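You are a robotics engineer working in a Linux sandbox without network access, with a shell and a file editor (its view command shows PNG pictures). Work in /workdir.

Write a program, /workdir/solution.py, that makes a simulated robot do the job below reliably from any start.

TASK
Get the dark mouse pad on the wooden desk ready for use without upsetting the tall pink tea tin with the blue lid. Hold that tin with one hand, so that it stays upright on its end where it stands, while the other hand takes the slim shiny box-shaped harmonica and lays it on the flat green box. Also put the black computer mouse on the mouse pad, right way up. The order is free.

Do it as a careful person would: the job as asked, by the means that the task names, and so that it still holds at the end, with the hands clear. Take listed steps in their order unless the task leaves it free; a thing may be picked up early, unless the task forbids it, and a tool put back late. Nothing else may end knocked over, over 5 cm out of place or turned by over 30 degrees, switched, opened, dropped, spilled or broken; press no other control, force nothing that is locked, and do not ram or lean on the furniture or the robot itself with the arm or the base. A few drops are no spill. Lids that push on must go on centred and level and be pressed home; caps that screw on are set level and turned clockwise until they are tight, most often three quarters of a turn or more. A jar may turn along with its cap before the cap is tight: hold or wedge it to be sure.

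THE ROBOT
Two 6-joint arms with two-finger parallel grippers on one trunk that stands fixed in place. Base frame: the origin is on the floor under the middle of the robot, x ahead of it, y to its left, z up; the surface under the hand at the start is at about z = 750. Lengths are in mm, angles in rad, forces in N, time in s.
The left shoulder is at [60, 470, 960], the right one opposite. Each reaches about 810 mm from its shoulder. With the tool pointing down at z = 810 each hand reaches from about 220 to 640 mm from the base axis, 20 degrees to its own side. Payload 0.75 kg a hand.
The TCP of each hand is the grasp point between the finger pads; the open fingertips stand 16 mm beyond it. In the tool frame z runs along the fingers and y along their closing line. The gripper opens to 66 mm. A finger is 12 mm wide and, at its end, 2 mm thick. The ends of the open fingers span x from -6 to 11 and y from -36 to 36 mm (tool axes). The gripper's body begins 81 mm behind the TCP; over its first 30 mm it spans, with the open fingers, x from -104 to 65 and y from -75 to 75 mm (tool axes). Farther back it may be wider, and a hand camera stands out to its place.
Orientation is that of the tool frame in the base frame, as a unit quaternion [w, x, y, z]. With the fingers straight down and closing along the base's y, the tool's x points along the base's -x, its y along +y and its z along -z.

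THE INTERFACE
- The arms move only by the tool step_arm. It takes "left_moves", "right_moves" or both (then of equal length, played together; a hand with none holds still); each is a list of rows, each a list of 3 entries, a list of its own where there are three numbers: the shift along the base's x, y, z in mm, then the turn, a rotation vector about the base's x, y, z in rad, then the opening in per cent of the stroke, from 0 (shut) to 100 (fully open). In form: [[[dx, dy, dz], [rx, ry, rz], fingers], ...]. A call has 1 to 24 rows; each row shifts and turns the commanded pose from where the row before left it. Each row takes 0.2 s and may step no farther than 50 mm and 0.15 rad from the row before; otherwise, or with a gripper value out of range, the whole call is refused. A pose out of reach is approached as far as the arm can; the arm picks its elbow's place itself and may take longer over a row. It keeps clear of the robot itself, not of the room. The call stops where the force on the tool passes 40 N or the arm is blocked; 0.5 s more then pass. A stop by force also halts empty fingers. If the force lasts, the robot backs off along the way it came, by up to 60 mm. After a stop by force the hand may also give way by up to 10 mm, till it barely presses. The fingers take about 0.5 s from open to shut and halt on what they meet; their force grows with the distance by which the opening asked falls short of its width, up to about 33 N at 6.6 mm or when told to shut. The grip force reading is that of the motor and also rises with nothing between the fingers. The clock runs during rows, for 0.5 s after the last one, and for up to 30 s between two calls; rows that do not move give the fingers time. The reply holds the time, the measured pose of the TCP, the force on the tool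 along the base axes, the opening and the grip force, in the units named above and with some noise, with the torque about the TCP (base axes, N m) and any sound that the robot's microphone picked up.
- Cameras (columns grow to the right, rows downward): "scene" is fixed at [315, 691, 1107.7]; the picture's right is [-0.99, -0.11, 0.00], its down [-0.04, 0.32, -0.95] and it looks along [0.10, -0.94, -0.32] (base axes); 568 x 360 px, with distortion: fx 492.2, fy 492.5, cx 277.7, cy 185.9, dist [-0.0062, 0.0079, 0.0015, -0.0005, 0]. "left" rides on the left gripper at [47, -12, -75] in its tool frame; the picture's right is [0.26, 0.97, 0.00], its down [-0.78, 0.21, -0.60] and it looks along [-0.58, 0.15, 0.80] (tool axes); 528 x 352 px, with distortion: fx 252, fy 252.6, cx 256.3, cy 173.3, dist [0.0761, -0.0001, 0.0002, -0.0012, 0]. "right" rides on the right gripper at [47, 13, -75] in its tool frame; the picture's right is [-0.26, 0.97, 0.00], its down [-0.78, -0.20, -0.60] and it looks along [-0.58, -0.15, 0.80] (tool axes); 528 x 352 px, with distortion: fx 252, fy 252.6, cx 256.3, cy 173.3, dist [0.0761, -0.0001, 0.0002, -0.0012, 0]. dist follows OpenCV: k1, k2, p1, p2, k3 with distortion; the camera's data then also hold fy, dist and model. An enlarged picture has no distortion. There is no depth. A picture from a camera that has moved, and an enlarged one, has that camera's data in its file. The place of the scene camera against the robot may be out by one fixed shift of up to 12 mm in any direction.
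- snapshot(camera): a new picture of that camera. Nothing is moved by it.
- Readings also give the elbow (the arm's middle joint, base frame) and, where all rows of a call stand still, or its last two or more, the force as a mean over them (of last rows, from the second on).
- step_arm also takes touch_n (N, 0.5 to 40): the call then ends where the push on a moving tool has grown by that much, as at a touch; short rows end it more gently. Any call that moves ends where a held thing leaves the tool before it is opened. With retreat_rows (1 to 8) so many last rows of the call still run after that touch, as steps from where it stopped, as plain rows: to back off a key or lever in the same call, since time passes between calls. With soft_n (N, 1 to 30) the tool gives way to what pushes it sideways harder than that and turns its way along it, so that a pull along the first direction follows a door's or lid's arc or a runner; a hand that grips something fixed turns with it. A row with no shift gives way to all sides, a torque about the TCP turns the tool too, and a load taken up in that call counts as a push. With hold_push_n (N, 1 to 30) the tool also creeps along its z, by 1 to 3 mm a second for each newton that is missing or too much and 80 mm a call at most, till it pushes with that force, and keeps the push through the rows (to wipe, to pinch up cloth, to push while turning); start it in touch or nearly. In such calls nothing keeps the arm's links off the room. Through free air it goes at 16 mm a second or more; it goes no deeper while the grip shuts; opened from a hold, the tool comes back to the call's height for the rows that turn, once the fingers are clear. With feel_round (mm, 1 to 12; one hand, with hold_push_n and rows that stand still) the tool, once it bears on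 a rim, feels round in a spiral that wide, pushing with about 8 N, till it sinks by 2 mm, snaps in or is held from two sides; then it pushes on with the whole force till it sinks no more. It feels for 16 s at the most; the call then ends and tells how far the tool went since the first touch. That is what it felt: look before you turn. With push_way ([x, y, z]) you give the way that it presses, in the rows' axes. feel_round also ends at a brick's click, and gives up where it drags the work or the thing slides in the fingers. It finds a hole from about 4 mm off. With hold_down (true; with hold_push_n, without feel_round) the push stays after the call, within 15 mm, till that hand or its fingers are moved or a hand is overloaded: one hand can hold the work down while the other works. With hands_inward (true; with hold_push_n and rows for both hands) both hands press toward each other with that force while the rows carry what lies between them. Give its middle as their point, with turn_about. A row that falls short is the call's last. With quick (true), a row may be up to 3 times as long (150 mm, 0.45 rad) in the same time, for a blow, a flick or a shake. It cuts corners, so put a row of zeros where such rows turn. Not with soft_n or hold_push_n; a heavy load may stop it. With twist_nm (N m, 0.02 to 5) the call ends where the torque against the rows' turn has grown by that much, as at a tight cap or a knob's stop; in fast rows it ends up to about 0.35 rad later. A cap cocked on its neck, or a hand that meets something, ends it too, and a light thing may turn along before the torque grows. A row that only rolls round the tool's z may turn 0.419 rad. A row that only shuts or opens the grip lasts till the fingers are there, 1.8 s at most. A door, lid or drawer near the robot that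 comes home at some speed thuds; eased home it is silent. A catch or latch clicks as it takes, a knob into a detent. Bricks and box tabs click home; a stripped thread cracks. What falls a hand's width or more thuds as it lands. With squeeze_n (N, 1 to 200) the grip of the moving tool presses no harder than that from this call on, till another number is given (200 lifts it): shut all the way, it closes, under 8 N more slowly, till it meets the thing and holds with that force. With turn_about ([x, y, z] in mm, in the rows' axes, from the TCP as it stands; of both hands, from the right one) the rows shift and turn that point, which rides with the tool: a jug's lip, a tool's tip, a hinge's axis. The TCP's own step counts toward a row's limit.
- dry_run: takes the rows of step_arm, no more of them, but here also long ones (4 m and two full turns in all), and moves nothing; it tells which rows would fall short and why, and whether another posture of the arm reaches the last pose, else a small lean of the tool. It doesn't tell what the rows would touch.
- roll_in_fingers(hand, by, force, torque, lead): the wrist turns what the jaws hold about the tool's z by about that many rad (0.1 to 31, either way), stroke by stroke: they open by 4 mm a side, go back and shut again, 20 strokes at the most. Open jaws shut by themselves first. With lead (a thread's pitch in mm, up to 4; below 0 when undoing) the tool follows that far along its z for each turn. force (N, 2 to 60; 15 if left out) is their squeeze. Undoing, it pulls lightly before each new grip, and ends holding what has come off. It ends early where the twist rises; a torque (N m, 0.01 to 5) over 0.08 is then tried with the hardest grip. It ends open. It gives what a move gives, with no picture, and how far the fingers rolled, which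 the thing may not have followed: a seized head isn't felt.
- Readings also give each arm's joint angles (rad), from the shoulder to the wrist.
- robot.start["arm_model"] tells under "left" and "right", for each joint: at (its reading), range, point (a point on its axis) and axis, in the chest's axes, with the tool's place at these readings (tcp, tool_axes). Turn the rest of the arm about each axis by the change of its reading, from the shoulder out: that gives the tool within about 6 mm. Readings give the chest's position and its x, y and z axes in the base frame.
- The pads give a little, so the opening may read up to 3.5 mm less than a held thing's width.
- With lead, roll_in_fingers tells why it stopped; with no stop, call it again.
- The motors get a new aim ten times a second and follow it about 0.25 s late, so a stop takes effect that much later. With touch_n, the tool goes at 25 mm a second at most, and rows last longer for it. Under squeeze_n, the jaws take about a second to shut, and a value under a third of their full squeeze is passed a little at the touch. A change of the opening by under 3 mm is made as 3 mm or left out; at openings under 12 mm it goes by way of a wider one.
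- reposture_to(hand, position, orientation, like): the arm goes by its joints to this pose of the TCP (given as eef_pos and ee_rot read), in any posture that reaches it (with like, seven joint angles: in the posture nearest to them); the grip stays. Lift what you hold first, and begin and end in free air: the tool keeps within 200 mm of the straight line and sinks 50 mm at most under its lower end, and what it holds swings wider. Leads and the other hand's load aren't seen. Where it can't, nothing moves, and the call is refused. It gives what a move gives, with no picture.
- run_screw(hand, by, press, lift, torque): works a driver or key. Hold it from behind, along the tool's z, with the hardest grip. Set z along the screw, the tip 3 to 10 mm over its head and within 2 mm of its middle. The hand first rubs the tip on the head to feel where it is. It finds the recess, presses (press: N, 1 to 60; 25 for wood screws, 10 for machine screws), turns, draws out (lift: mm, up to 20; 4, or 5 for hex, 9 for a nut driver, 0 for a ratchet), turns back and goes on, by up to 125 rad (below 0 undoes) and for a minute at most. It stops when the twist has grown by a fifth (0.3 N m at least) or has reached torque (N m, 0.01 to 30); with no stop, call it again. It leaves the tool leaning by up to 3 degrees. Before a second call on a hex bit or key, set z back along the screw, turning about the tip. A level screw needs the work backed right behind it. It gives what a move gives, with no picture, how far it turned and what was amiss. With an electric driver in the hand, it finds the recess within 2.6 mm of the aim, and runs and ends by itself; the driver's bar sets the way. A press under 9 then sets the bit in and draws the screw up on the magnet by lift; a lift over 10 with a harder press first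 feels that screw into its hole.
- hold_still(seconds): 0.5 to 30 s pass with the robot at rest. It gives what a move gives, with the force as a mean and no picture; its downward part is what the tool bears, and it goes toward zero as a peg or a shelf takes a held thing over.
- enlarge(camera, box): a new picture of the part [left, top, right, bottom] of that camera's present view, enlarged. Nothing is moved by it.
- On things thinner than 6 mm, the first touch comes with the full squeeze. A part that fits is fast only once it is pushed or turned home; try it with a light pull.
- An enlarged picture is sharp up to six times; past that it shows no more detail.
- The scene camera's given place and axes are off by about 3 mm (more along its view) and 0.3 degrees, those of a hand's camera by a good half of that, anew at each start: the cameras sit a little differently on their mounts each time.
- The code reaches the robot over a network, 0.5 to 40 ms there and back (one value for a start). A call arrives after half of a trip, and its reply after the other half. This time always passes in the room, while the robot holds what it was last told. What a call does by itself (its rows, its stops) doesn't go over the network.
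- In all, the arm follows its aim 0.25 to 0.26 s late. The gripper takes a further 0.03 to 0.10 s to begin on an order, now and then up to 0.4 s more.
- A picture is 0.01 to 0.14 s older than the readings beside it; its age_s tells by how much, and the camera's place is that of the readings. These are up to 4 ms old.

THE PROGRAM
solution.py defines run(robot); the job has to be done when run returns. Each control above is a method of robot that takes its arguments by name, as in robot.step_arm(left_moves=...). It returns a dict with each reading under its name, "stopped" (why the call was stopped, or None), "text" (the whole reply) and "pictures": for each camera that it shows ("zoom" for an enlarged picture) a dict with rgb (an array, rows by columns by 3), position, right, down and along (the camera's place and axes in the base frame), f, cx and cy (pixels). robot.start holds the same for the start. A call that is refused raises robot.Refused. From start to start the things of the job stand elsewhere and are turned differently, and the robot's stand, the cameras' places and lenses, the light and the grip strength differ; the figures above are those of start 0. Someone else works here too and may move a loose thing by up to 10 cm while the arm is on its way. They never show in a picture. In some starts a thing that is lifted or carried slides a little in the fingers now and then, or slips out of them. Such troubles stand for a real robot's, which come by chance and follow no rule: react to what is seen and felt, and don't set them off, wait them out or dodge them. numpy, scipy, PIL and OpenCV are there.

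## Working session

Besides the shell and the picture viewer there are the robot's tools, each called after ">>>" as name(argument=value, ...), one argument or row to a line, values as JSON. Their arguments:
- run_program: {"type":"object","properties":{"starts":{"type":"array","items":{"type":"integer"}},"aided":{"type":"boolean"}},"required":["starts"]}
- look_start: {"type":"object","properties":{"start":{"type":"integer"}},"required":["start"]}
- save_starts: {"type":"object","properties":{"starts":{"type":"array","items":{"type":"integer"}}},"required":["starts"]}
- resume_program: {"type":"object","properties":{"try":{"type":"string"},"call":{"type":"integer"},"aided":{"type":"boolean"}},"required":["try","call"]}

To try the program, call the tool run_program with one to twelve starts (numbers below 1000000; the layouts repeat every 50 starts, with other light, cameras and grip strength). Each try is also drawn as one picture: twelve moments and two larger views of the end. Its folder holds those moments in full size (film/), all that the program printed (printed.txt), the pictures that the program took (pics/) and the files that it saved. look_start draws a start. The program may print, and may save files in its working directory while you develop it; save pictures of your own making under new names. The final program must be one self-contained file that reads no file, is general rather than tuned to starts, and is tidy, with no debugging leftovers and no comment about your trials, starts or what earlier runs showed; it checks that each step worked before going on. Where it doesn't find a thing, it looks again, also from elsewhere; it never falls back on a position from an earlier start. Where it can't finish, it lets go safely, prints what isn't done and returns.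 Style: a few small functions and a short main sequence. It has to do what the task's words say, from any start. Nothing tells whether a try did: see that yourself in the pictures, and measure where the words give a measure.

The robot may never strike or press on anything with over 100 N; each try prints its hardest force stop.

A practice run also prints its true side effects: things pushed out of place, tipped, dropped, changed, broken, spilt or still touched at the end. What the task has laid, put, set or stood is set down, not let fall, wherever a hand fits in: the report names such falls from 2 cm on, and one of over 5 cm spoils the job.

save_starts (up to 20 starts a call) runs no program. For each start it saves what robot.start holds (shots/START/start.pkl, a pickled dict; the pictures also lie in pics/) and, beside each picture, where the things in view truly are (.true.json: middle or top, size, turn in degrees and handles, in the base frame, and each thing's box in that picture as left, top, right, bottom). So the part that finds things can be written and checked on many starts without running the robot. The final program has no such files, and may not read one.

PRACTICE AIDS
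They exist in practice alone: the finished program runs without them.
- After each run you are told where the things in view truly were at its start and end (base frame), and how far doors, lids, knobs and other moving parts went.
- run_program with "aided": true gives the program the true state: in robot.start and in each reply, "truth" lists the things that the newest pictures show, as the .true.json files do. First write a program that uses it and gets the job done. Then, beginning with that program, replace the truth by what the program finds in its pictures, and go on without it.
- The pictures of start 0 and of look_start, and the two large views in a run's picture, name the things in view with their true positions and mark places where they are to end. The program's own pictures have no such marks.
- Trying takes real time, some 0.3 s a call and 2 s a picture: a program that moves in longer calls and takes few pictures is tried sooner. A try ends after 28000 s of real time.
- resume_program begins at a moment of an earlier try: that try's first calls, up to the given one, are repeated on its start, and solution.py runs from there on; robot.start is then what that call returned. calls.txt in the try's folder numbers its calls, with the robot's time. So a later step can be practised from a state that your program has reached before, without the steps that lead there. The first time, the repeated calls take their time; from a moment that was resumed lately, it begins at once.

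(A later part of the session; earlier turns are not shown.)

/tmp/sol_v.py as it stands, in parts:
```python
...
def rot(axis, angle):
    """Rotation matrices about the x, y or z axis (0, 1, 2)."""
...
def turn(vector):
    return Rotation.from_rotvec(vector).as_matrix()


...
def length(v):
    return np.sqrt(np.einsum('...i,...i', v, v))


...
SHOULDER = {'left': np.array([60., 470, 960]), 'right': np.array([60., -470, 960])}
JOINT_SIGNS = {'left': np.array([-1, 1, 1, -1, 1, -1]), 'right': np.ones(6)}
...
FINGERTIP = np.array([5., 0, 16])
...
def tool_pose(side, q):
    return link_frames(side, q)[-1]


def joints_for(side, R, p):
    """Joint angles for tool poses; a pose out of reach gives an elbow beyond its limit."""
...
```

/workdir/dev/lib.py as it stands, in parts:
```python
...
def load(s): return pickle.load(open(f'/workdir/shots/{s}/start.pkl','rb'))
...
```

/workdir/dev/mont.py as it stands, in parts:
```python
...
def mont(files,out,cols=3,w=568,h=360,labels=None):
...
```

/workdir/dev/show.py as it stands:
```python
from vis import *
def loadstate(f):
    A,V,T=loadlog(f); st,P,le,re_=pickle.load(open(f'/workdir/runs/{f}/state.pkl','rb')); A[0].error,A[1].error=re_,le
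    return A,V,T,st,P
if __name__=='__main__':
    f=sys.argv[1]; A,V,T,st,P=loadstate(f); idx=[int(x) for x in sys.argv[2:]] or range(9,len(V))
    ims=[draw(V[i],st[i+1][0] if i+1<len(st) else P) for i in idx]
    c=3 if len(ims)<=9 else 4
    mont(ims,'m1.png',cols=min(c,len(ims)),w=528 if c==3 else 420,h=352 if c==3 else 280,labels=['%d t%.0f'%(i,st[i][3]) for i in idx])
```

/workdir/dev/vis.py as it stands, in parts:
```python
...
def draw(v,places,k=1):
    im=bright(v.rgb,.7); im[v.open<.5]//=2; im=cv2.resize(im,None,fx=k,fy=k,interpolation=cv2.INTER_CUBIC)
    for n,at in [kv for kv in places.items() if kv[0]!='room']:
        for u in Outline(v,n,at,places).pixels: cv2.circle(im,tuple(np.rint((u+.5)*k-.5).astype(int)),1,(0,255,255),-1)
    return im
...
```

>>> run_program(
  starts=[0,5,12,13],
  aided=true,
)

```text
start 0: the program ran to its end; ended at 494 s after 170 calls; force stops 0; side effects: none; picture: runs/021_start0/film.png
truly, at the start (base frame, mm): tea tin middle [484.0, 79.0, 809.0], turned 43.0 degrees; harmonica middle [598.0, 27.0, 763.0], turned -70.0 degrees; green string box middle [400.0, -200.0, 755.0], turned -90.0 degrees; wireless mouse middle [537.0, -191.0, 769.0], turned -45.0 degrees; mouse pad top [555.0, 41.0, 753.0], turned -90.0 degrees; foam windscreen middle [344.0, 242.0, 981.0], turned 136.0 degrees; microphone middle [337.0, 237.0, 949.0], turned to -0.0 degrees (shut -25.0, open 25.0); microphone plug middle [319.0, 223.0, 866.0], turned -90.0 degrees; microphone cable middle [345.0, 246.0, 868.0]; lid middle [484.0, 79.0, 860.0], turned 43.0 degrees; boom head middle [389.0, 297.0, 903.0], turned to -0.0 degrees (shut -45.0, open 12.0); forward arrow key middle [534.0, 217.0, 778.0], slid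 to -0.0 (shut 0.0, open 4.0); down arrow key middle [534.0, 236.0, 778.0], slid to -0.0 (shut 0.0, open 4.0); end key middle [553.0, 217.0, 780.0], slid to -0.0 (shut 0.0, open 4.0); back arrow key middle [535.0, 256.0, 778.0], slid to -0.0 (shut 0.0, open 4.0); up arrow key middle [553.0, 236.0, 780.0], slid to -0.0 (shut 0.0, open 4.0)
truly, at the end (base frame, mm): tea tin middle [491.0, 87.0, 809.0], turned 42.0 degrees; harmonica middle [414.0, -209.0, 772.0], turned 147.0 degrees; green string box middle [400.0, -201.0, 755.0], turned -90.0 degrees; wireless mouse middle [505.0, -48.0, 772.0], turned -41.0 degrees; mouse pad top [559.0, 47.0, 753.0], turned -89.0 degrees; foam windscreen middle [344.0, 242.0, 981.0], turned 136.0 degrees; microphone middle [337.0, 237.0, 949.0], turned to -0.0 degrees (shut -25.0, open 25.0); boom head middle [389.0, 297.0, 903.0], turned to -0.0 degrees (shut -45.0, open 12.0); boom upper arm middle [518.0, 430.0, 965.0], turned to 0.0 degrees (shut -12.0, open 45.0); boom upper link middle [533.0, 446.0, 945.0], turned to 0.0 degrees (shut -12.0, open 45.0); microphone cable middle [345.0, 246.0, 868.0]; toy robot middle [413.0, -331.0, 820.0], turned -140.0 degrees; upper case fan middle [455.0, -510.0, 986.0], turned to 0.0 degrees (shut 0.0, open 360.0); microphone plug middle [319.0, 223.0, 866.0], turned -90.0 degrees; computer glass door middle [542.0, -307.0, 958.0], turned to 0.0 degrees (shut 0.0, open 42.0); green string box flap middle [399.0, -201.0, 761.0], turned to -0.0 degrees (shut 0.0, open 150.0)
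truly, parts that move: microphone turns from -25 (shut) to 25 (open) degrees: -0 at the start, -0 to -0 on the way, -0 at the end; boom head turns from -45 (shut) to 12 (open) degrees: -0 at the start, -0 to -0 on the way, -0 at the end; forward arrow key slides from 0 (shut) to 4 (open) mm: -0 at the start, -0 to -0 on the way, -0 at the end; down arrow key slides from 0 (shut) to 4 (open) mm: -0 at the start, -0 to -0 on the way, -0 at the end; end key slides from 0 (shut) to 4 (open) mm: -0 at the start, -0 to -0 on the way, -0 at the end; back arrow key slides from 0 (shut) to 4 (open) mm: -0 at the start, -0 to -0 on the way, -0 at the end; up arrow key slides from 0 (shut) to 4 (open) mm: -0 at the start, -0 to -0 on the way, -0 at the end; boom upper arm turns from -12 (shut) to 45 (open) degrees: 0 at the start, 0 to 0 on the way, 0 at the end

start 5: the program ran to its end; ended at 407 s after 143 calls; force stops 0; side effects: none; picture: runs/021_start5/film.png
truly, at the start (base frame, mm): tea tin middle [490.0, 169.0, 809.0], turned -83.0 degrees; harmonica middle [431.0, 11.0, 763.0], turned -79.0 degrees; green string box middle [326.0, -186.0, 755.0], turned 177.0 degrees; wireless mouse middle [477.0, -148.0, 769.0], turned 136.0 degrees; mouse pad top [505.0, 91.0, 753.0], turned -90.0 degrees; foam windscreen middle [294.0, 292.0, 981.0], turned 136.0 degrees; microphone middle [287.0, 287.0, 949.0], turned to -0.0 degrees (shut -25.0, open 25.0); lid middle [490.0, 169.0, 860.0], turned -83.0 degrees; microphone plug middle [269.0, 273.0, 866.0], turned -90.0 degrees; computer glass door middle [492.0, -257.0, 958.0], turned to 0.0 degrees (shut 0.0, open 42.0); microphone cable middle [295.0, 296.0, 868.0]; boom head middle [339.0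, 347.0, 903.0], turned to -0.0 degrees (shut -45.0, open 12.0); toy robot middle [363.0, -281.0, 820.0], turned -140.0 degrees; green string box flap middle [326.0, -185.0, 761.0], turned to -0.0 degrees (shut 0.0, open 150.0); second mouse button middle [445.0, -159.0, 773.0], slid to -0.0 (shut 0.0, open 1.0); scroll wheel middle [455.0, -171.0, 772.0], turned to 0.0 degrees (shut 0.0, open 360.0)
truly, at the end (base frame, mm): tea tin middle [494.0, 162.0, 809.0], turned -83.0 degrees; harmonica middle [318.0, -184.0, 772.0], turned 158.0 degrees; green string box middle [324.0, -190.0, 755.0], turned 177.0 degrees; wireless mouse middle [463.0, 30.0, 772.0], turned -57.0 degrees; foam windscreen middle [294.0, 292.0, 981.0], turned 136.0 degrees; microphone middle [287.0, 287.0, 949.0], turned to -0.0 degrees (shut -25.0, open 25.0); boom head middle [339.0, 347.0, 903.0], turned to -0.0 degrees (shut -45.0, open 12.0); boom upper arm middle [468.0, 480.0, 965.0], turned to 0.0 degrees (shut -12.0, open 45.0); furry clip microphone middle [517.0, 530.0, 1009.0], turned -90.0 degrees; boom upper link middle [483.0, 496.0, 945.0], turned to 0.0 degrees (shut -12.0, open 45.0); microphone cable middle [295.0, 296.0, 868.0]; microphone plug middle [269.0, 273.0, 866.0], turned -90.0 degrees; toy robot middle [363.0, -281.0, 820.0], turned -140.0 degrees; lower case fan middle [405.0, -460.0, 864.0], turned to 0.0 degrees (shut 0.0, open 360.0); computer glass door middle [492.0, -257.0, 958.0], turned to 0.0 degrees (shut 0.0, open 42.0); boom elbow middle [583.0, 605.0, 1004.0], turned to -0.0 degrees (shut -35.0, open 15.0)
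truly, parts that move: microphone turns from -25 (shut) to 25 (open) degrees: -0 at the start, -0 to -0 on the way, -0 at the end; computer glass door turns from 0 (shut) to 42 (open) degrees: 0 at the start, 0 to 0 on the way, 0 at the end; boom head turns from -45 (shut) to 12 (open) degrees: -0 at the start, -0 to -0 on the way, -0 at the end; green string box flap turns from 0 (shut) to 150 (open) degrees: -0 at the start, -0 to -0 on the way, -0 at the end; second mouse button slides from 0 (shut) to 1 (open) mm: -0 at the start, -0 to -0 on the way, -0 at the end; scroll wheel turns from 0 (shut) to 360 (open) degrees: 0 at the start, 0 to 0 on the way, 0 at the end; forward arrow key slides from 0 (shut) to 4 (open) mm: -0 at the start, -0 to -0 on the way, -0 at the end; end key slides from 0 (shut) to 4 (open) mm: -0 at the start, -0 to -0 on the way, -0 at the end

start 12: the program ran to its end; ended at 339 s after 123 calls; force stops 0; side effects: none; picture: runs/021_start12/film.png
truly, at the start (base frame, mm): tea tin middle [497.0, 141.0, 809.0], turned -87.0 degrees; harmonica middle [541.0, 46.0, 763.0], turned 166.0 degrees; green string box middle [373.0, -165.0, 755.0], turned 83.0 degrees; wireless mouse middle [565.0, -145.0, 769.0], turned -55.0 degrees; foam windscreen middle [344.0, 292.0, 981.0], turned 136.0 degrees; microphone middle [337.0, 287.0, 949.0], turned to -0.0 degrees (shut -25.0, open 25.0); microphone mute button middle [307.0, 275.0, 925.0], slid to -0.0 (shut 0.0, open 2.0); computer glass door middle [542.0, -257.0, 958.0], turned to 0.0 degrees (shut 0.0, open 42.0); microphone plug middle [319.0, 273.0, 866.0], turned -90.0 degrees; toy robot middle [413.0, -281.0, 820.0], turned -140.0 degrees; green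 string box flap middle [374.0, -165.0, 761.0], turned to -0.0 degrees (shut 0.0, open 150.0); lid middle [497.0, 141.0, 860.0], turned -87.0 degrees; boom head middle [389.0, 347.0, 903.0], turned to -0.0 degrees (shut -45.0, open 12.0); mouse back button middle [547.0, -122.0, 769.0], slid to -0.0 (shut 0.0, open 1.0); mouse forward button middle [560.0, -113.0, 769.0], slid to -0.0 (shut 0.0, open 1.0); main mouse button middle [581.0, -115.0, 774.0], slid to -0.0 (shut 0.0, open 1.0)
truly, at the end (base frame, mm): tea tin middle [497.0, 140.0, 809.0], turned -87.0 degrees; harmonica middle [380.0, -170.0, 772.0], turned 129.0 degrees; green string box middle [374.0, -165.0, 755.0], turned 83.0 degrees; wireless mouse middle [500.0, -1.0, 772.0], turned -52.0 degrees; mouse pad top [555.0, 92.0, 753.0], turned -90.0 degrees; foam windscreen middle [344.0, 292.0, 981.0], turned 136.0 degrees; microphone middle [337.0, 287.0, 949.0], turned to -0.0 degrees (shut -25.0, open 25.0); boom head middle [389.0, 347.0, 903.0], turned to -0.0 degrees (shut -45.0, open 12.0); boom upper arm middle [518.0, 480.0, 965.0], turned to 0.0 degrees (shut -12.0, open 45.0); microphone cable middle [345.0, 296.0, 868.0]; furry clip microphone middle [567.0, 530.0, 1009.0], turned -90.0 degrees; microphone plug middle [319.0, 273.0, 866.0], turned -90.0 degrees; boom upper link middle [533.0, 496.0, 945.0], turned to 0.0 degrees (shut -12.0, open 45.0); toy robot middle [413.0, -281.0, 820.0], turned -140.0 degrees; lower case fan middle [455.0, -460.0, 864.0], turned to 0.0 degrees (shut 0.0, open 360.0); computer glass door middle [542.0, -257.0, 958.0], turned to 0.0 degrees (shut 0.0, open 42.0)
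truly, parts that move: microphone turns from -25 (shut) to 25 (open) degrees: -0 at the start, -0 to -0 on the way, -0 at the end; microphone mute button slides from 0 (shut) to 2 (open) mm: -0 at the start, -0 to -0 on the way, -0 at the end; computer glass door turns from 0 (shut) to 42 (open) degrees: 0 at the start, 0 to 0 on the way, 0 at the end; green string box flap turns from 0 (shut) to 150 (open) degrees: -0 at the start, -0 to -0 on the way, -0 at the end; boom head turns from -45 (shut) to 12 (open) degrees: -0 at the start, -0 to -0 on the way, -0 at the end; mouse back button slides from 0 (shut) to 1 (open) mm: -0 at the start, -0 to -0 on the way, -0 at the end; mouse forward button slides from 0 (shut) to 1 (open) mm: -0 at the start, -0 to -0 on the way, -0 at the end; main mouse button slides from 0 (shut) to 1 (open) mm: -0 at the start, -0 to -0 on the way, -0 at the end

start 13: the program ran to its end; ended at 401 s after 153 calls; force stops 0; side effects: none; picture: runs/021_start13/film.png
truly, at the start (base frame, mm): tea tin middle [616.0, 179.0, 809.0], turned 107.0 degrees; harmonica middle [452.0, 3.0, 763.0], turned -71.0 degrees; green string box middle [397.0, -157.0, 755.0], turned -148.0 degrees; wireless mouse middle [602.0, -149.0, 769.0], turned 177.0 degrees; mouse pad top [555.0, 91.0, 753.0], turned -90.0 degrees; toy robot middle [418.0, -274.0, 820.0], turned -141.0 degrees; green string box flap middle [397.0, -156.0, 761.0], turned to -0.0 degrees (shut 0.0, open 150.0); computer glass door middle [549.0, -254.0, 958.0], turned to 0.0 degrees (shut 0.0, open 42.0); mobile phone middle [386.0, 730.0, 754.0], turned -78.0 degrees; orange usb stick middle [374.0, 805.0, 754.0], turned -71.0 degrees; tuner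 power button middle [413.0, 836.0, 768.0], slid to -0.0 (shut 0.0, open 2.0); furry clip microphone middle [567.0, 530.0, 1009.0], turned -90.0 degrees; string winder head middle [495.0, 764.0, 757.0], turned to 0.0 degrees (shut 0.0, open 360.0); guitar tuner middle [430.0, 870.0, 758.0], turned -98.0 degrees; boom upper arm middle [518.0, 480.0, 965.0], turned to 0.0 degrees (shut -12.0, open 45.0); boom upper link middle [533.0, 496.0, 945.0], turned to 0.0 degrees (shut -12.0, open 45.0)
truly, at the end (base frame, mm): tea tin middle [624.0, 165.0, 809.0], turned 107.0 degrees; harmonica middle [395.0, -160.0, 772.0], turned -102.0 degrees; green string box middle [397.0, -157.0, 755.0], turned -148.0 degrees; wireless mouse middle [497.0, -12.0, 772.0], turned -58.0 degrees; mouse pad top [557.0, 88.0, 753.0], turned -91.0 degrees; foam windscreen middle [344.0, 292.0, 981.0], turned 136.0 degrees; microphone middle [337.0, 287.0, 949.0], turned to -0.0 degrees (shut -25.0, open 25.0); boom head middle [389.0, 347.0, 903.0], turned to -0.0 degrees (shut -45.0, open 12.0); boom upper arm middle [518.0, 480.0, 965.0], turned to 0.0 degrees (shut -12.0, open 45.0); microphone cable middle [345.0, 296.0, 868.0]; furry clip microphone middle [567.0, 530.0, 1009.0], turned -90.0 degrees; microphone plug middle [319.0, 273.0, 866.0], turned -90.0 degrees; boom upper link middle [533.0, 496.0, 945.0], turned to 0.0 degrees (shut -12.0, open 45.0); toy robot middle [418.0, -274.0, 820.0], turned -141.0 degrees; lower case fan middle [456.0, -454.0, 864.0], turned to -0.2 degrees (shut 0.0, open 360.0); computer glass door middle [549.0, -254.0, 958.0], turned to 0.0 degrees (shut 0.0, open 42.0)
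truly, parts that move: green string box flap turns from 0 (shut) to 150 (open) degrees: -0 at the start, -0 to -0 on the way, -0 at the end; computer glass door turns from 0 (shut) to 42 (open) degrees: 0 at the start, 0 to 0 on the way, 0 at the end; tuner power button slides from 0 (shut) to 2 (open) mm: -0 at the start, -0 to -0 on the way, -0 at the end; string winder head turns from 0 (shut) to 360 (open) degrees: 0 at the start, 0 to 0 on the way, 0 at the end; boom upper arm turns from -12 (shut) to 45 (open) degrees: 0 at the start, 0 to 0 on the way, 0 at the end; boom upper link turns from -12 (shut) to 45 (open) degrees: 0 at the start, 0 to 0 on the way, 0 at the end; boom elbow turns from -35 (shut) to 15 (open) degrees: -0 at the start, -0 to -0 on the way, -0 at the end; microphone turns from -25 (shut) to 25 (open) degrees: -0 at the start, -0 to -0 on the way, -0 at the end
```

```bash
cd /workdir/dev; cat > nn.sh <<'E'
#!/bin/bash
# notes of a run without the survey's
for d in /workdir/runs/$1_start${2:-*}; do echo "== $(basename $d)"; grep -vE '^\[[169]\] search' $d/notes.txt | sed -E 's/([0-9])\. /\1 /g; s/  */ /g; s/\[ /[/g; s/ \]/]/g; s/array//g; s/np.float[0-9]*//g' | cut -c1-130; done
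E
chmod +x nn.sh; ./nn.sh 021
```

```text
== 021_start0
[9] tin grip [0.06 0.65 -0.41 -1] 1.09
[10] close tin [6.22 -0.55 0 -0.04] 0.75
[10] pressed 3.54 [-2.76 -1.17 -0.77] [-5.6 0.9 13.6] 54.9
[10] held [-1.68 -0.74 -0.68] [-5.5 1.5 13.6] 54.3 7.2
[10] grasp harmonica 0.00 [-0.48 -0.84 -0.38 -0.5 -20.64] 10.87
[10] shove (-38, 0.3, ([0.67, 0.72, 3.2 , 8.39])) 38.40
[11] close harmonica [4.78 0.72 0 0.03] 0.50
[11] down [-0.48 0.76 -4.8] [15.7 10 3]
[11] closed 33.1 30.8
[11] carry [0.07 -0.12 -2.03 81.39 69.5 4.76 0.15 0.15] 8.99
[12] close box [4.69 -5.78 0 -0.05] 0.59
[12] set [4.21 4.66 13.92 0.02 0.02] [2.4 5.7 20.2] 27.0
[13] close box [-4.44 5.16 0 0.05] 0.79
[14] close harmonica [-4.47 -0.59 0 0.05] 0.34
[14] tin after [477.03 64.01 866.95] [-1.2 -0.1 13.5] 54.1 6.5
[14] grasp mouse 0.06 [0.1 -0.07 0.02 0.02 -12.2] 7.90
[14] shove (-40, -0.8, ([-0.43, 0.23, -1.41, 8])) 1.50
[15] close mouse [0.08 -4.57 0 0.09] 0.50
[16] close mouse [5.92 -8.79 0 0.17] 0.59
[16] grasp mouse 0.06 [-0.56 0.53 0.02 -0.02 -12.71] 55.02
[16] shove (-22, 0.8, ([-0.77, 0.6 , 2.27, 9.82])) 2.79
[17] close mouse [-1.07 5.15 0 -0.13] 0.54
[18] close mouse [-11.18 12.06 0 0.03] 0.14
[20] search mouse [565.64 -150.03 750 3.31] 0.58 [0.0, 0.58]
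[20] grasp mouse 0.06 [0.48 0.19 -0 0 -12.03] 0.10
[21] close mouse [-3.11 0.11 0 0.08] 0.42
[21] down [-0.42 3.61 0.5] [-21.7 -14.1 11.3]
[21] closed 55.2 32.5
[21] carry [-0.93 -1 0.71 -2.94 -0.1 0.67 -0.04 0.1] 1.94
[21] STOP right 414.20 stopped in row 7 (right hand): the held thing left the tool; the commanded pose is now the measured [9.4 6.
[21] set [0 0 35.08 0 0] [9.4 6.9 1.5] 0.0
[22] close pad [3.48 6.71 0 0.01] 0.82
[23] close mouse [-5.36 -16.17 0 0.03] 0.43
[25] search mouse [542.99 -150.87 750 0.32] 0.68 [0.0, 0.68, 0.4]
[25] grasp mouse 0.14 [-0.06 -0.14 0 0 -12.33] 0.05
[26] close mouse [-0.25 0.61 0 -0.03] 0.58
[26] down [-1.33 -0.01 -0.93] [-7.5 -4.7 8.3]
[26] closed 61.6 32.6
[26] carry [-0.82 -0.96 0.53 1.64 0.17 0 0.04 0.02] 1.39
[26] set [0.04 3.32 1.56 0.01 -0] [7.2 6.9 10.3] 61.6
[27] close pad [-0.46 -0.99 0 -0] 0.84
[28] close mouse [1.11 1.51 0 0.04] 0.36
== 021_start12
[9] tin grip [3.38 0.85 -0.21 0.26] 5.98
[10] close tin [0.59 0.66 0 0.02] 0.82
[10] pressed 4.33 [-0.38 0.34 0.11] [-4.9 2.3 11.2] 54.9
[10] held [0.16 0.43 0.06] [-4.9 1.9 11.3] 53.8 6.0
[10] grasp harmonica 0.00 [0.81 0.66 -0.32 0.27 1.71] 5.26
[11] close harmonica [0.39 -1.6 0 0.04] 0.44
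[11] down [0.36 1.08 -3.8] [-5.2 -7.9 4.8]
[11] closed 32.3 30.8
[11] carry [-0.31 -0.17 -0.95 1.58 1.49 0 -0.04 -0.03] 0.35
[12] close box [1.58 -3.69 0 -0.03] 0.75
[12] set [3.97 3.22 10.26 6.29 -0.02] [-6.5 -6.1 20.1] 27.2
[13] close box [-1.01 3.7 0 0.03] 0.79
[14] close harmonica [2.37 -3.87 0 -0.06] 0.40
[14] tin after [502.68 169.68 858.33] [1.3 0.1 10] 53.8 5.8
[14] grasp mouse 0.21 [-0.21 -0.23 -0.15 -0.02 -12.21] 34.44
[14] shove (-22, -0.55, ([-0.62, 0.6 , 2.26, 8.39])) 1.52
[15] close mouse [-0.59 1.71 0 0.03] 0.62
[16] close mouse [-18 12.58 0 0.08] 0.32
[18] search mouse [528.27 -105.03 750 0.13] 0.64 [0.0, 0.64, 0.34]
[18] grasp mouse 0.21 [0.28 -0.21 -0 0 -12.22] 0.13
[19] close mouse [-1.54 -1.08 0 -0.03] 0.43
[19] down [-1.14 1.34 -0.15] [-11.8 -8.9 11.2]
[19] closed 60.8 30.6
[19] carry [-0.84 -0.94 0.54 -3.12 -1.62 0 -0.09 0.15] 1.41
[19] set [1.45 1.15 3.61 0.01 -0] [-16.6 -18.7 8.1] 60.8
[20] close pad [-0.35 2.6 0 0.01] 0.87
[21] close mouse [3.82 2.85 0 -0.01] 0.31
== 021_start13
[9] tin grip [3.75 0.6 0.01 -0.56] 0.05
[10] close tin [5.44 -3.38 0 0.07] 0.82
[10] pressed 4.43 [0.68 -1.02 -0.11] [-13.5 6.9 10.5] 56.0
[10] held [1.16 -1.18 0.59] [-1 2.5 12.2] 55.3 6.7
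[10] grasp harmonica 0.00 [-0.81 -0.3 -0.03 -0.01 -1.09] 0.21
[11] close harmonica [-0.03 3.6 0 0] 0.51
[11] down [-1.53 1.02 -4.69] [-6.4 -7.5 4.7]
[11] closed 27.4 22.3
[11] carry [-0.03 0.32 -2.12 0.15 2.33 0 0.02 -0.11] 1.09
[11] STOP right 154.90 stopped in row 24 (right hand): the held thing left the tool; the commanded pose is now the measured [-6.7 
[11] set [0 0 30.22 0 0] [-6.7 -9.2 -0.8] 0.0
[11] STOP right 155.90 stopped in row 1 (right hand): the held thing left the tool; the commanded pose is now the measured [-4.6 -
[12] close box [0.85 -0.37 0 0.01] 0.83
[13] close harmonica [1.39 -2.45 0 0.02] 0.48
[13] grasp harmonica 0.00 [-0.25 -0.02 0 0 -0.3] 0.00
[14] close harmonica [0.25 1.8 0 0.03] 0.43
[14] down [-1.35 0.61 -3.16] [-16.6 -21 5.4]
[14] closed 27.2 21.6
[14] carry [0.21 0.18 -0.11 2.46 -2.07 0 0.09 0.06] 0.41
[15] close box [-0.74 -1.04 0 -0.01] 0.88
[15] set [-0.5 0.22 0.05 0 0] [-6 -6.3 9] 27.2
[16] close box [0.14 0.86 0 0.01] 0.85
[17] close harmonica [-2.04 -0.95 0 0.06] 0.46
[17] tin after [616.67 190.16 868.03] [7.9 -2.4 2] 44.6 0.7
[17] grasp mouse 0.20 [-0.88 0.3 0.02 -0.02 -12.78] 596.51
[17] shove (-22, 0.8, ([-0.17, 0.75, 2.72, 20.69])) 3.29
[18] close mouse [0.66 -0.27 0 0.03] 0.73
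[19] close mouse [-7.53 -13.38 0 0.23] 0.05
[21] search mouse [512.17 -142.15 750 4.65] 0.71 [0.0, 0.71, 0.39, 0.64]
[21] grasp mouse 0.20 [0.06 -0.19 0.02 0.02 -12.14] 2.11
[22] close mouse [-0.76 -1.13 0 -0.01] 0.56
[22] down [1.95 -0.13 -1] [-6.4 -6.4 3.9]
[22] closed 61.0 21.8
[22] carry [-0.82 -1 2.2 1.18 -0.78 0 0.1 0.3] 2.45
[22] set [1.54 0.38 1.46 0 0] [-11 -12.2 8.7] 60.8
[23] close pad [2.23 -2.46 0 -0.01] 0.86
[24] close mouse [-1.81 -1.06 0 -0.02] 0.33
== 021_start5
[9] tin grip [3.69 0.62 0 0.32] 0.00
[10] close tin [0.08 -2.18 0 0.01] 0.75
[10] pressed 0.95 [0.67 -0.49 2.27] [-11 7.4 16.3] 55.4
[10] held [0.93 -1.37 1.37] [-6.3 5.4 16.5] 54.8 7.2
[10] grasp harmonica 0.07 [-0.06 -0.27 -0.02 -0.01 -1.81] 0.16
[11] close harmonica [0.75 6.71 0 -0] 0.47
[11] down [-1.32 1.49 -6.54] [-16.8 -19 5.6]
[11] closed 27.0 33.1
[11] carry [0.24 -0.58 -2.14 10.07 -0.36 0 -0.07 -0.03] 8.73
[12] close box [-1.56 3.79 0 0.03] 0.67
[12] set [1.01 2.03 -0.96 -0 0] [-4.8 -8.5 12.6] 27.0
[13] close box [-0.45 -6.11 0 -0.02] 0.73
[14] close harmonica [-8.19 -2.45 0 0.02] 0.56
[14] tin after [497.09 191.35 866.53] [-0.4 0.3 14.3] 54.8 6.2
[14] grasp mouse 0.09 [0.64 -0.13 0.02 0 -12.49] 99.31
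[14] shove (40, 1.3, ([-0.89, 0.53, 2.24, 8.01])) 2.89
[15] close mouse [1.39 0.73 0 0] 0.67
[16] close mouse [6.84 2.41 0 -0.22] 0.63
[16] grasp mouse 0.09 [1 -0.32 0.02 0.02 -12.85] 55.30
[16] shove (-22, 0.3, ([-0.34, 0.59, 3.06, 8])) 1.46
[17] close mouse [0.42 0.95 0 0.05] 0.70
[18] close mouse [-10.95 -1.43 0 -0.04] 0.70
[20] search mouse [502.56 -150.79 750 5.37] 0.73 [0.0, 0.73, 0.31, 0.15, 0.16]
[20] grasp mouse 0.09 [0.13 -0.32 0 0 -12.99] 0.29
[21] close mouse [0.95 -1.13 0 -0.02] 0.60
[21] down [2.28 -1.52 -5.09] [6.4 6.9 9.4]
[21] closed 61.5 32.7
[21] carry [-0.54 -0.57 1.48 -0.27 4.52 0 0.1 0.03] 0.49
[21] set [-0.83 1.09 -2.8 0.01 0] [-5.2 -7 7] 61.5
[22] close pad [-0.85 -1.87 0 -0.01] 0.87
[23] close mouse [-7.53 -5.49 0 0.07] 0.25
```

```bash
cd /workdir/dev; export OMP_NUM_THREADS=1 OPENBLAS_NUM_THREADS=1; cat > tin.py <<'E'
"""the tin and the left hand during the hold"""
import pickle,sys,numpy as np,glob
for f in sorted(glob.glob(f'../runs/{sys.argv[1]}*/steps.pkl')):
    S=pickle.load(open(f,'rb')); last=None; T0=None; print('==',f.split('/')[2]); on=False
    for s in S:
        r=s['r']; T=s['truth'].get('tea tin'); P=s['truth'].get('mouse pad')
        if T and T0 is None: T0=np.r_[T[0][:2],T[1]]
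        was=on; on=r['left_grip_width']<62
        if not on and not was: continue
        x=np.r_[r['left_eef_pos'],r['left_grip_width'],r['left_finger_force'],(np.r_[T[0][:2],T[1]]-T0) if T else np.zeros(3)*np.nan,(T[2] or 0) if T else np.nan]
        if last is None or np.nanmax(np.abs(x-last))>1.6 or not on:
            print('%.0f'%s['t'],s['side'][0],'L %.0f %.0f %.0f w %.1f f %.1f tin %.0f %.0f %.0f tilt %.0f'%tuple(x),'F',np.round(r['left_wrist_force'])); last=x if last is None else np.where(np.isnan(x),last,x)
E
python tin.py 021
```

```text
== 021_start0
97 l L 464 66 883 w 54.0 f 0.0 tin 0 0 0 tilt 0 F [ 3. -6.  4.]
98 l L 466 68 883 w 54.0 f 0.0 tin 0 0 0 tilt 0 F [-11.  15.   1.]
100 l L 469 66 885 w 54.0 f 0.1 tin 0 0 0 tilt 0 F [-7.  8.  3.]
101 l L 472 66 876 w 54.0 f 0.0 tin 0 0 0 tilt 0 F [ 0. -3.  6.]
102 l L 472 69 872 w 54.0 f 0.0 tin 0 0 0 tilt 0 F [  7. -12.  -1.]
104 l L 472 71 867 w 54.1 f 0.1 tin 0 0 0 tilt 1 F [-3. -1.  1.]
106 l L 473 71 864 w 54.9 f 2.8 tin 1 1 -1 tilt 1 F [-6.  1. 14.]
112 l L 473 72 864 w 54.3 f 7.2 tin 2 1 -2 tilt 0 F [-6.  2. 14.]
152 r L 476 73 864 w 54.2 f 6.5 tin 5 3 -2 tilt 0 F [-2. -0. 13.]
216 r L 477 75 864 w 54.2 f 6.2 tin 7 4 -2 tilt 0 F [ 0.  0. 13.]
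236 l L 475 73 860 w 66.0 f 0.0 tin 7 5 -2 tilt 0 F [-1.  1. 11.]
== 021_start12
94 l L 506 190 878 w 54.0 f 0.2 tin 0 0 0 tilt 0 F [-17.   5.   2.]
95 l L 510 184 882 w 54.0 f 0.1 tin 0 0 0 tilt 0 F [-18.   5.   3.]
96 l L 510 179 872 w 54.0 f 0.0 tin 0 0 0 tilt 0 F [-6.  2.  4.]
97 l L 510 175 868 w 54.0 f 0.0 tin 0 0 0 tilt 0 F [-18.   6.   2.]
99 l L 510 175 863 w 54.9 f 2.3 tin 0 0 0 tilt 0 F [-5.  2. 11.]
105 l L 510 175 864 w 53.8 f 6.0 tin 0 -1 0 tilt 0 F [-5.  2. 11.]
158 r L 510 173 863 w 53.8 f 6.0 tin 0 -3 0 tilt 0 F [-0.  1. 12.]
182 l L 509 174 859 w 65.9 f 1.3 tin 0 -3 0 tilt 0 F [ 4. -1.  8.]
== 021_start13
92 l L 597 202 870 w 54.0 f 0.0 tin 0 0 0 tilt 0 F [-20.   8.   1.]
94 l L 598 199 870 w 54.0 f 0.0 tin 0 0 0 tilt 0 F [ 2.  0. -9.]
95 l L 599 196 884 w 54.2 f 0.6 tin 1 -3 1 tilt 3 F [ 1.  0. -9.]
98 l L 600 194 874 w 54.2 f 0.8 tin 1 -2 0 tilt 2 F [-18.   8.   2.]
99 l L 600 192 874 w 54.2 f 0.5 tin 1 -3 0 tilt 3 F [-16.   7.   1.]
100 l L 602 191 878 w 54.2 f 0.4 tin 2 -4 0 tilt 4 F [-11.   4.  -4.]
103 l L 602 190 871 w 54.2 f 0.2 tin 2 -6 0 tilt 5 F [-13.   7.   4.]
105 l L 603 187 868 w 56.0 f 4.4 tin 3 -8 0 tilt 6 F [-14.   7.  10.]
111 l L 604 187 868 w 55.3 f 6.7 tin 4 -8 0 tilt 5 F [-1.  2. 12.]
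124 r L 604 187 867 w 53.6 f 6.4 tin 5 -9 0 tilt 3 F [-10.   5.  11.]
138 r L 604 188 866 w 52.4 f 5.8 tin 6 -10 0 tilt 1 F [ 5.  1. 13.]
155 r L 605 187 866 w 51.3 f 5.3 tin 7 -12 0 tilt 0 F [-6.  2.  1.]
157 r L 606 188 867 w 48.1 f 6.0 tin 7 -12 0 tilt 1 F [-4.  2.  2.]
160 r L 606 188 868 w 46.3 f 5.7 tin 8 -13 0 tilt 1 F [2. 0. 3.]
163 r L 606 188 868 w 45.4 f 4.1 tin 8 -13 0 tilt 1 F [2. 1. 2.]
172 r L 606 188 868 w 44.6 f 2.1 tin 8 -13 0 tilt 0 F [ 0. -0.  1.]
204 r L 606 188 869 w 44.5 f 0.3 tin 8 -14 0 tilt 0 F [-1.  0.  1.]
215 l L 606 188 868 w 65.5 f 0.0 tin 8 -14 0 tilt 0 F [2. 1. 1.]
== 021_start5
92 l L 494 210 887 w 53.9 f 0.0 tin 0 0 0 tilt 0 F [-12.   5.   2.]
93 l L 499 203 892 w 53.9 f 0.0 tin 0 0 0 tilt 0 F [-15.   6.   1.]
94 l L 500 201 882 w 53.9 f 0.1 tin 0 0 -1 tilt 0 F [-1.  2.  5.]
96 l L 499 198 874 w 54.2 f 0.7 tin 0 0 -1 tilt 0 F [-13.   8.   3.]
98 l L 500 195 873 w 55.4 f 4.9 tin 1 -2 0 tilt 1 F [-11.   7.  16.]
104 l L 502 194 873 w 54.8 f 7.2 tin 2 -3 0 tilt 1 F [-6.  5. 16.]
116 r L 502 193 872 w 54.8 f 6.2 tin 3 -5 0 tilt 0 F [-7.  4. 15.]
158 r L 503 192 872 w 54.8 f 6.1 tin 4 -7 0 tilt 0 F [-0.  0. 14.]
177 l L 503 193 870 w 66.1 f 0.9 tin 4 -8 0 tilt 0 F [-4.  3. 12.]
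```

```bash
cd /workdir/dev; export OMP_NUM_THREADS=1 OPENBLAS_NUM_THREADS=1; cat > multi.py <<'E'
"""multi.py run:view ... draws views with the places known just after them"""
from show import *
ims=[];lab=[];C={}
for a in sys.argv[1:]:
    f,i=a.split(':'); i=int(i); f=f.replace('_','_start')
    if f not in C: C[f]=loadstate(f)
    A,V,T,st,P=C[f]; ims.append(draw(V[i],st[i+1][0] if i+1<len(st) else P)); lab.append(a)
c=3 if len(ims)>4 else 2
mont(ims,'m1.png',cols=min(c,len(ims)),w=480,h=320,labels=lab)
E
python multi.py 021_13:9 021_0:9 021_5:9 021_12:9 021_0:20 021_12:18
```

```text
(no output)
```

View /workdir/dev/m1.png

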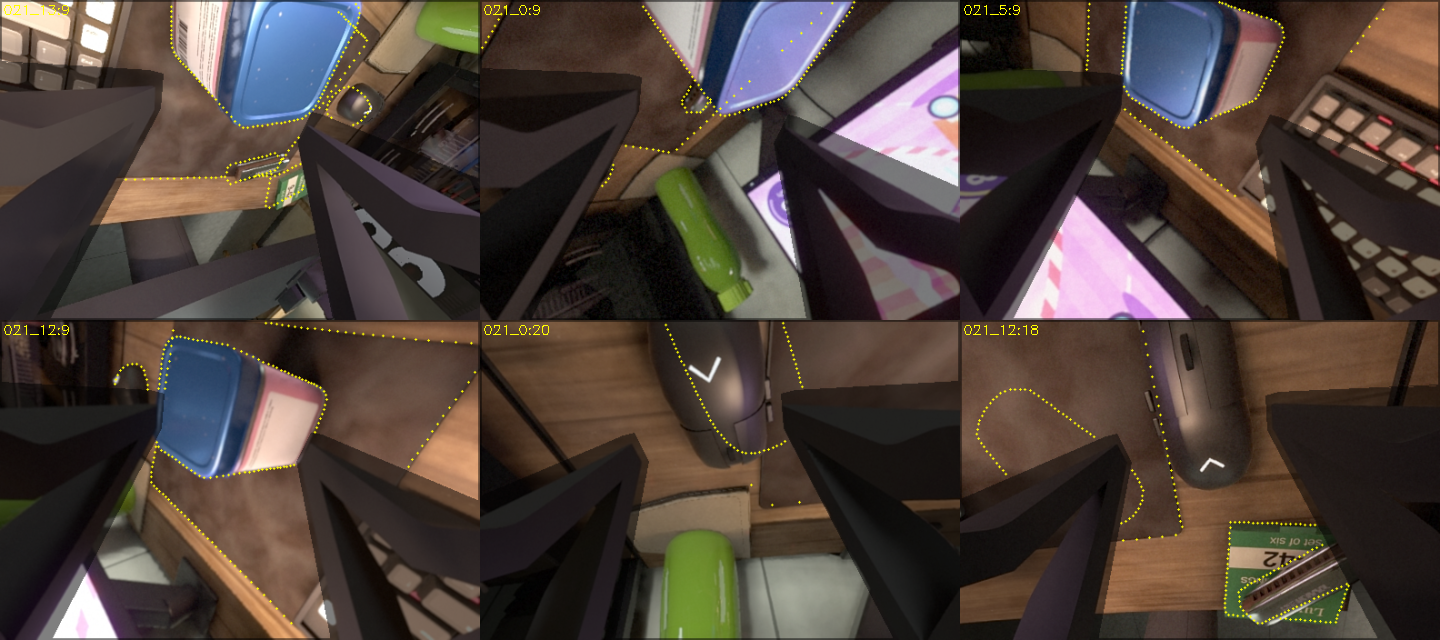

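```bash
cd /workdir/dev; export OMP_NUM_THREADS=1 OPENBLAS_NUM_THREADS=1; cat > pu.py <<'E'
"""pushes: tip and thing in the thing's true starting frame (calibrated frame shifted by the estimate before the push)"""
import pickle,sys,numpy as np,glob
sys.path.insert(0,'/workdir'); from solution import rot,FINGERTIP,length
for f in sorted(glob.glob(f'../runs/{sys.argv[1]}*/steps.pkl')):
    S=pickle.load(open(f,'rb')); st=pickle.load(open(f.replace('steps','state'),'rb'))[0]; N=[l for l in open(f.replace('steps.pkl','notes.txt')) if 'shove' in l]
    for i,(a,b) in enumerate(zip(S,S[1:])):
        if b['side']=='right' and a['r']['right_grip_width']<3 and b['r']['right_grip_width']<3:
            for name,d in(('wireless mouse',90),('harmonica',0)):
                if name in a['truth'] and name in b['truth']:
                    A,B=a['truth'][name],b['truth'][name]; R=rot(2,np.radians(A[1]+d)); mv=(np.array(B[0])-A[0])@R; dy=(B[1]-A[1]+180)%360-180
                    if length(mv)>5:
                        P=st[b['views']-1][0]['pad']; T=[s['truth']['mouse pad'][0] for s in S[:i+1] if 'mouse pad' in s['truth']]; T0=np.array(T[0]); P0=st[9][0]['room']
                        def tip(s): Rr,p=s['pose']; x=(p+Rr@FINGERTIP-P0[:3])@rot(2,P0[3]-np.radians(.8))+np.r_[T0[:2],750]; return (x-np.r_[A[0][:2],750])@R
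                        n=[l for l in N if int(l[1:l.index(']')])<b['views']][-1]
                        print(f.split('/')[2][4:],n[n.index('('):n.index(', array')],'tip',tip(a).round(),'->',tip(b).round(),'dir',(b['pose'][0][:,2]@R).round(2),'moved',mv[:2].round(),'turned %.2f'%np.radians(dy),'pad',(np.array(b['truth']['mouse pad'][0])-T[-1])[:2] if 'mouse pad' in b['truth'] else '')
E
python pu.py 021; python pu.py 019
```

```text
start0 (-40, -0.8 tip [35. 42.  9.] -> [ 46. -23.   4.] dir [ 0.08 -0.21 -0.97] moved [-13. -33.] turned -0.63 pad [0. 0.]
start0 (-22, 0.8 tip [ 24. -57.  11.] -> [47. 10.  8.] dir [ 0.34 -0.46 -0.82] moved [18. 67.] turned 0.07 pad [1. 4.]
start12 (-22, -0.55 tip [-21. -63.  11.] -> [-37.  -1.   9.] dir [ 0.19 -0.53 -0.83] moved [-6. 53.] turned -0.49 pad [0. 0.]
start13 (-22, 0.8 tip [-22.  60.  25.] -> [-30. -26.  24.] dir [ 0.08  0.69 -0.72] moved [ -7. -88.] turned 0.00 pad [0. 0.]
start5 (40, 1.3 tip [ 38. -37.   6.] -> [21. 58.  6.] dir [ 0.06  0.49 -0.87] moved [-31.  33.] turned 1.10 pad [0. 0.]
start5 (-22, 0.3 tip [-24.  60.   7.] -> [-37.  23.   5.] dir [ 0.35  0.43 -0.84] moved [ -1. -26.] turned 0.31 pad [0. 0.]
start5 (-20, 0.6 tip [-23.  62.   9.] -> [-41.   5.  11.] dir [ 0.    0.54 -0.84] moved [ -9. -49.] turned -0.02 pad [-5. 16.]
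```

```bash
cd /workdir/dev; export OMP_NUM_THREADS=1 OPENBLAS_NUM_THREADS=1; cat > tau.py <<'E'
import pickle,sys,numpy as np,glob
sys.path.insert(0,'/workdir'); from solution import *
for f in sorted(glob.glob(f'../runs/{sys.argv[1]}*/steps.pkl')):
    S=pickle.load(open(f,'rb'))
    for h in('right','left'):
        rows=[]; prev=None
        for s in S:
            r=s['r']; q=np.delete(r[h+'_joint angles'],2)*JOINT_SIGNS[h]; R,p=tool_pose(h,q); ax=rot(2,q[0])[:,1]
            tau=-(np.cross((p-SHOULDER[h])/1000,r[h+'_wrist_force'])+r[h+'_wrist_torque'])@ax
            if s['side']==h and prev is not None and not r['stopped']:
                qb=joints_for(h,*s['before']); qc=joints_for(h,turn(s['spin'])@s['before'][0],s['before'][1]+s['shift'])
                rows.append((q[1]-qb[1],tau,np.abs(q-qb).max(),qc[1]-q[1],tau-prev,p[2],s['n']))
            prev=tau
        a=np.array(rows); short=(a[:,2]<.15); air=a[:,5]>(790 if h=='right' else 876)
        dn=a[short&air&(a[:,0]>.006),1]; up=a[short&air&(a[:,0]<-.006),1]; m=short&(np.abs(a[:,3])>.01); K=np.sum(a[m,4]*a[m,3])/np.sum(a[m,3]**2)
        print(f.split('/')[2],h,'K %.0f res %.2f'%(K,np.std(a[m,4]-K*a[m,3])),'down %.2f+-%.2f (%d) up %.2f+-%.2f (%d)'%(dn.mean(),dn.std(),len(dn),up.mean(),up.std(),len(up)),'long:',np.sort(a[~short,1]).round(1)[::2])
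E
python tau.py 021 2>/dev/null; python tau.py 019 2>/dev/null
```

```text
021_start0 right K 117 res 3.10 down 0.31+-4.10 (8) up -3.05+-3.23 (11) long: [-5.2 -4.3 -3.9 -3.6 -3.4 -2.7 -0.7  0.1  0.3  0.6  0.6  0.9  1.8  2.1  2.6  3.   3.7]
021_start0 left K 185 res 1.61 down 2.05+-1.48 (2) up -4.68+-0.07 (2) long: [-3.2 -0.9  0.2  3.1]
021_start12 right K 91 res 2.93 down 1.73+-2.83 (6) up -2.62+-2.22 (9) long: [-4.2 -2.9 -2.1 -1.4 -0.9 -0.4  0.2  0.2  1.7  2.3]
021_start12 left K 118 res 3.53 down -0.13+-0.24 (2) up -4.52+-0.19 (2) long: [-2.8  0.3  1.1]
021_start13 right K 48 res 2.92 down -0.66+-2.24 (7) up -3.35+-1.67 (10) long: [-3.6 -3.1 -2.7 -2.1 -1.4 -1.1 -0.7  0.1  0.2  0.7  1.8  3.2]
021_start13 left K 112 res 1.27 down nan+-nan (0) up -3.56+-1.74 (3) long: [-3.1 -0.   0.1  1.8]
021_start5 right K 101 res 2.59 down 0.49+-1.94 (7) up -2.92+-1.54 (10) long: [-4.3 -3.5 -3.  -2.3 -1.7 -1.5 -1.1 -1.  -0.3  0.1  0.2  1.3  1.6]
021_start5 left K 137 res 3.87 down 1.04+-1.10 (2) up -4.46+-0.15 (2) long: [-2.  -1.1  0.2]
019_start4 right K 67 res 2.45 down -0.29+-2.42 (7) up -3.03+-1.97 (7) long: [-4.9 -3.8 -2.1 -1.2 -0.1  0.3  1.7]
019_start4 left K 138 res 3.54 down 0.14+-0.00 (1) up -4.81+-0.09 (2) long: [-2.5 -0.9  0.4]
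019_start5 right K 67 res 2.59 down 0.56+-2.39 (5) up -2.68+-2.35 (10) long: [-4.5 -3.  -2.1 -0.8 -0.6 -0.2  0.1  1.1]
019_start5 left K 118 res 3.01 down 0.30+-0.38 (3) up -3.72+-0.01 (2) long: [-2.3 -1.2  0.2]
019_start6 right K 125 res 3.05 down 1.10+-2.37 (5) up -2.01+-2.59 (7) long: [-3.2 -2.8 -2.4 -0.3 -0.1  0.1  0.7  1.2  2.   2.4]
019_start6 left K 93 res 3.07 down nan+-nan (0) up -2.52+-0.04 (2) long: [-2.6 -0.   1.7]
```

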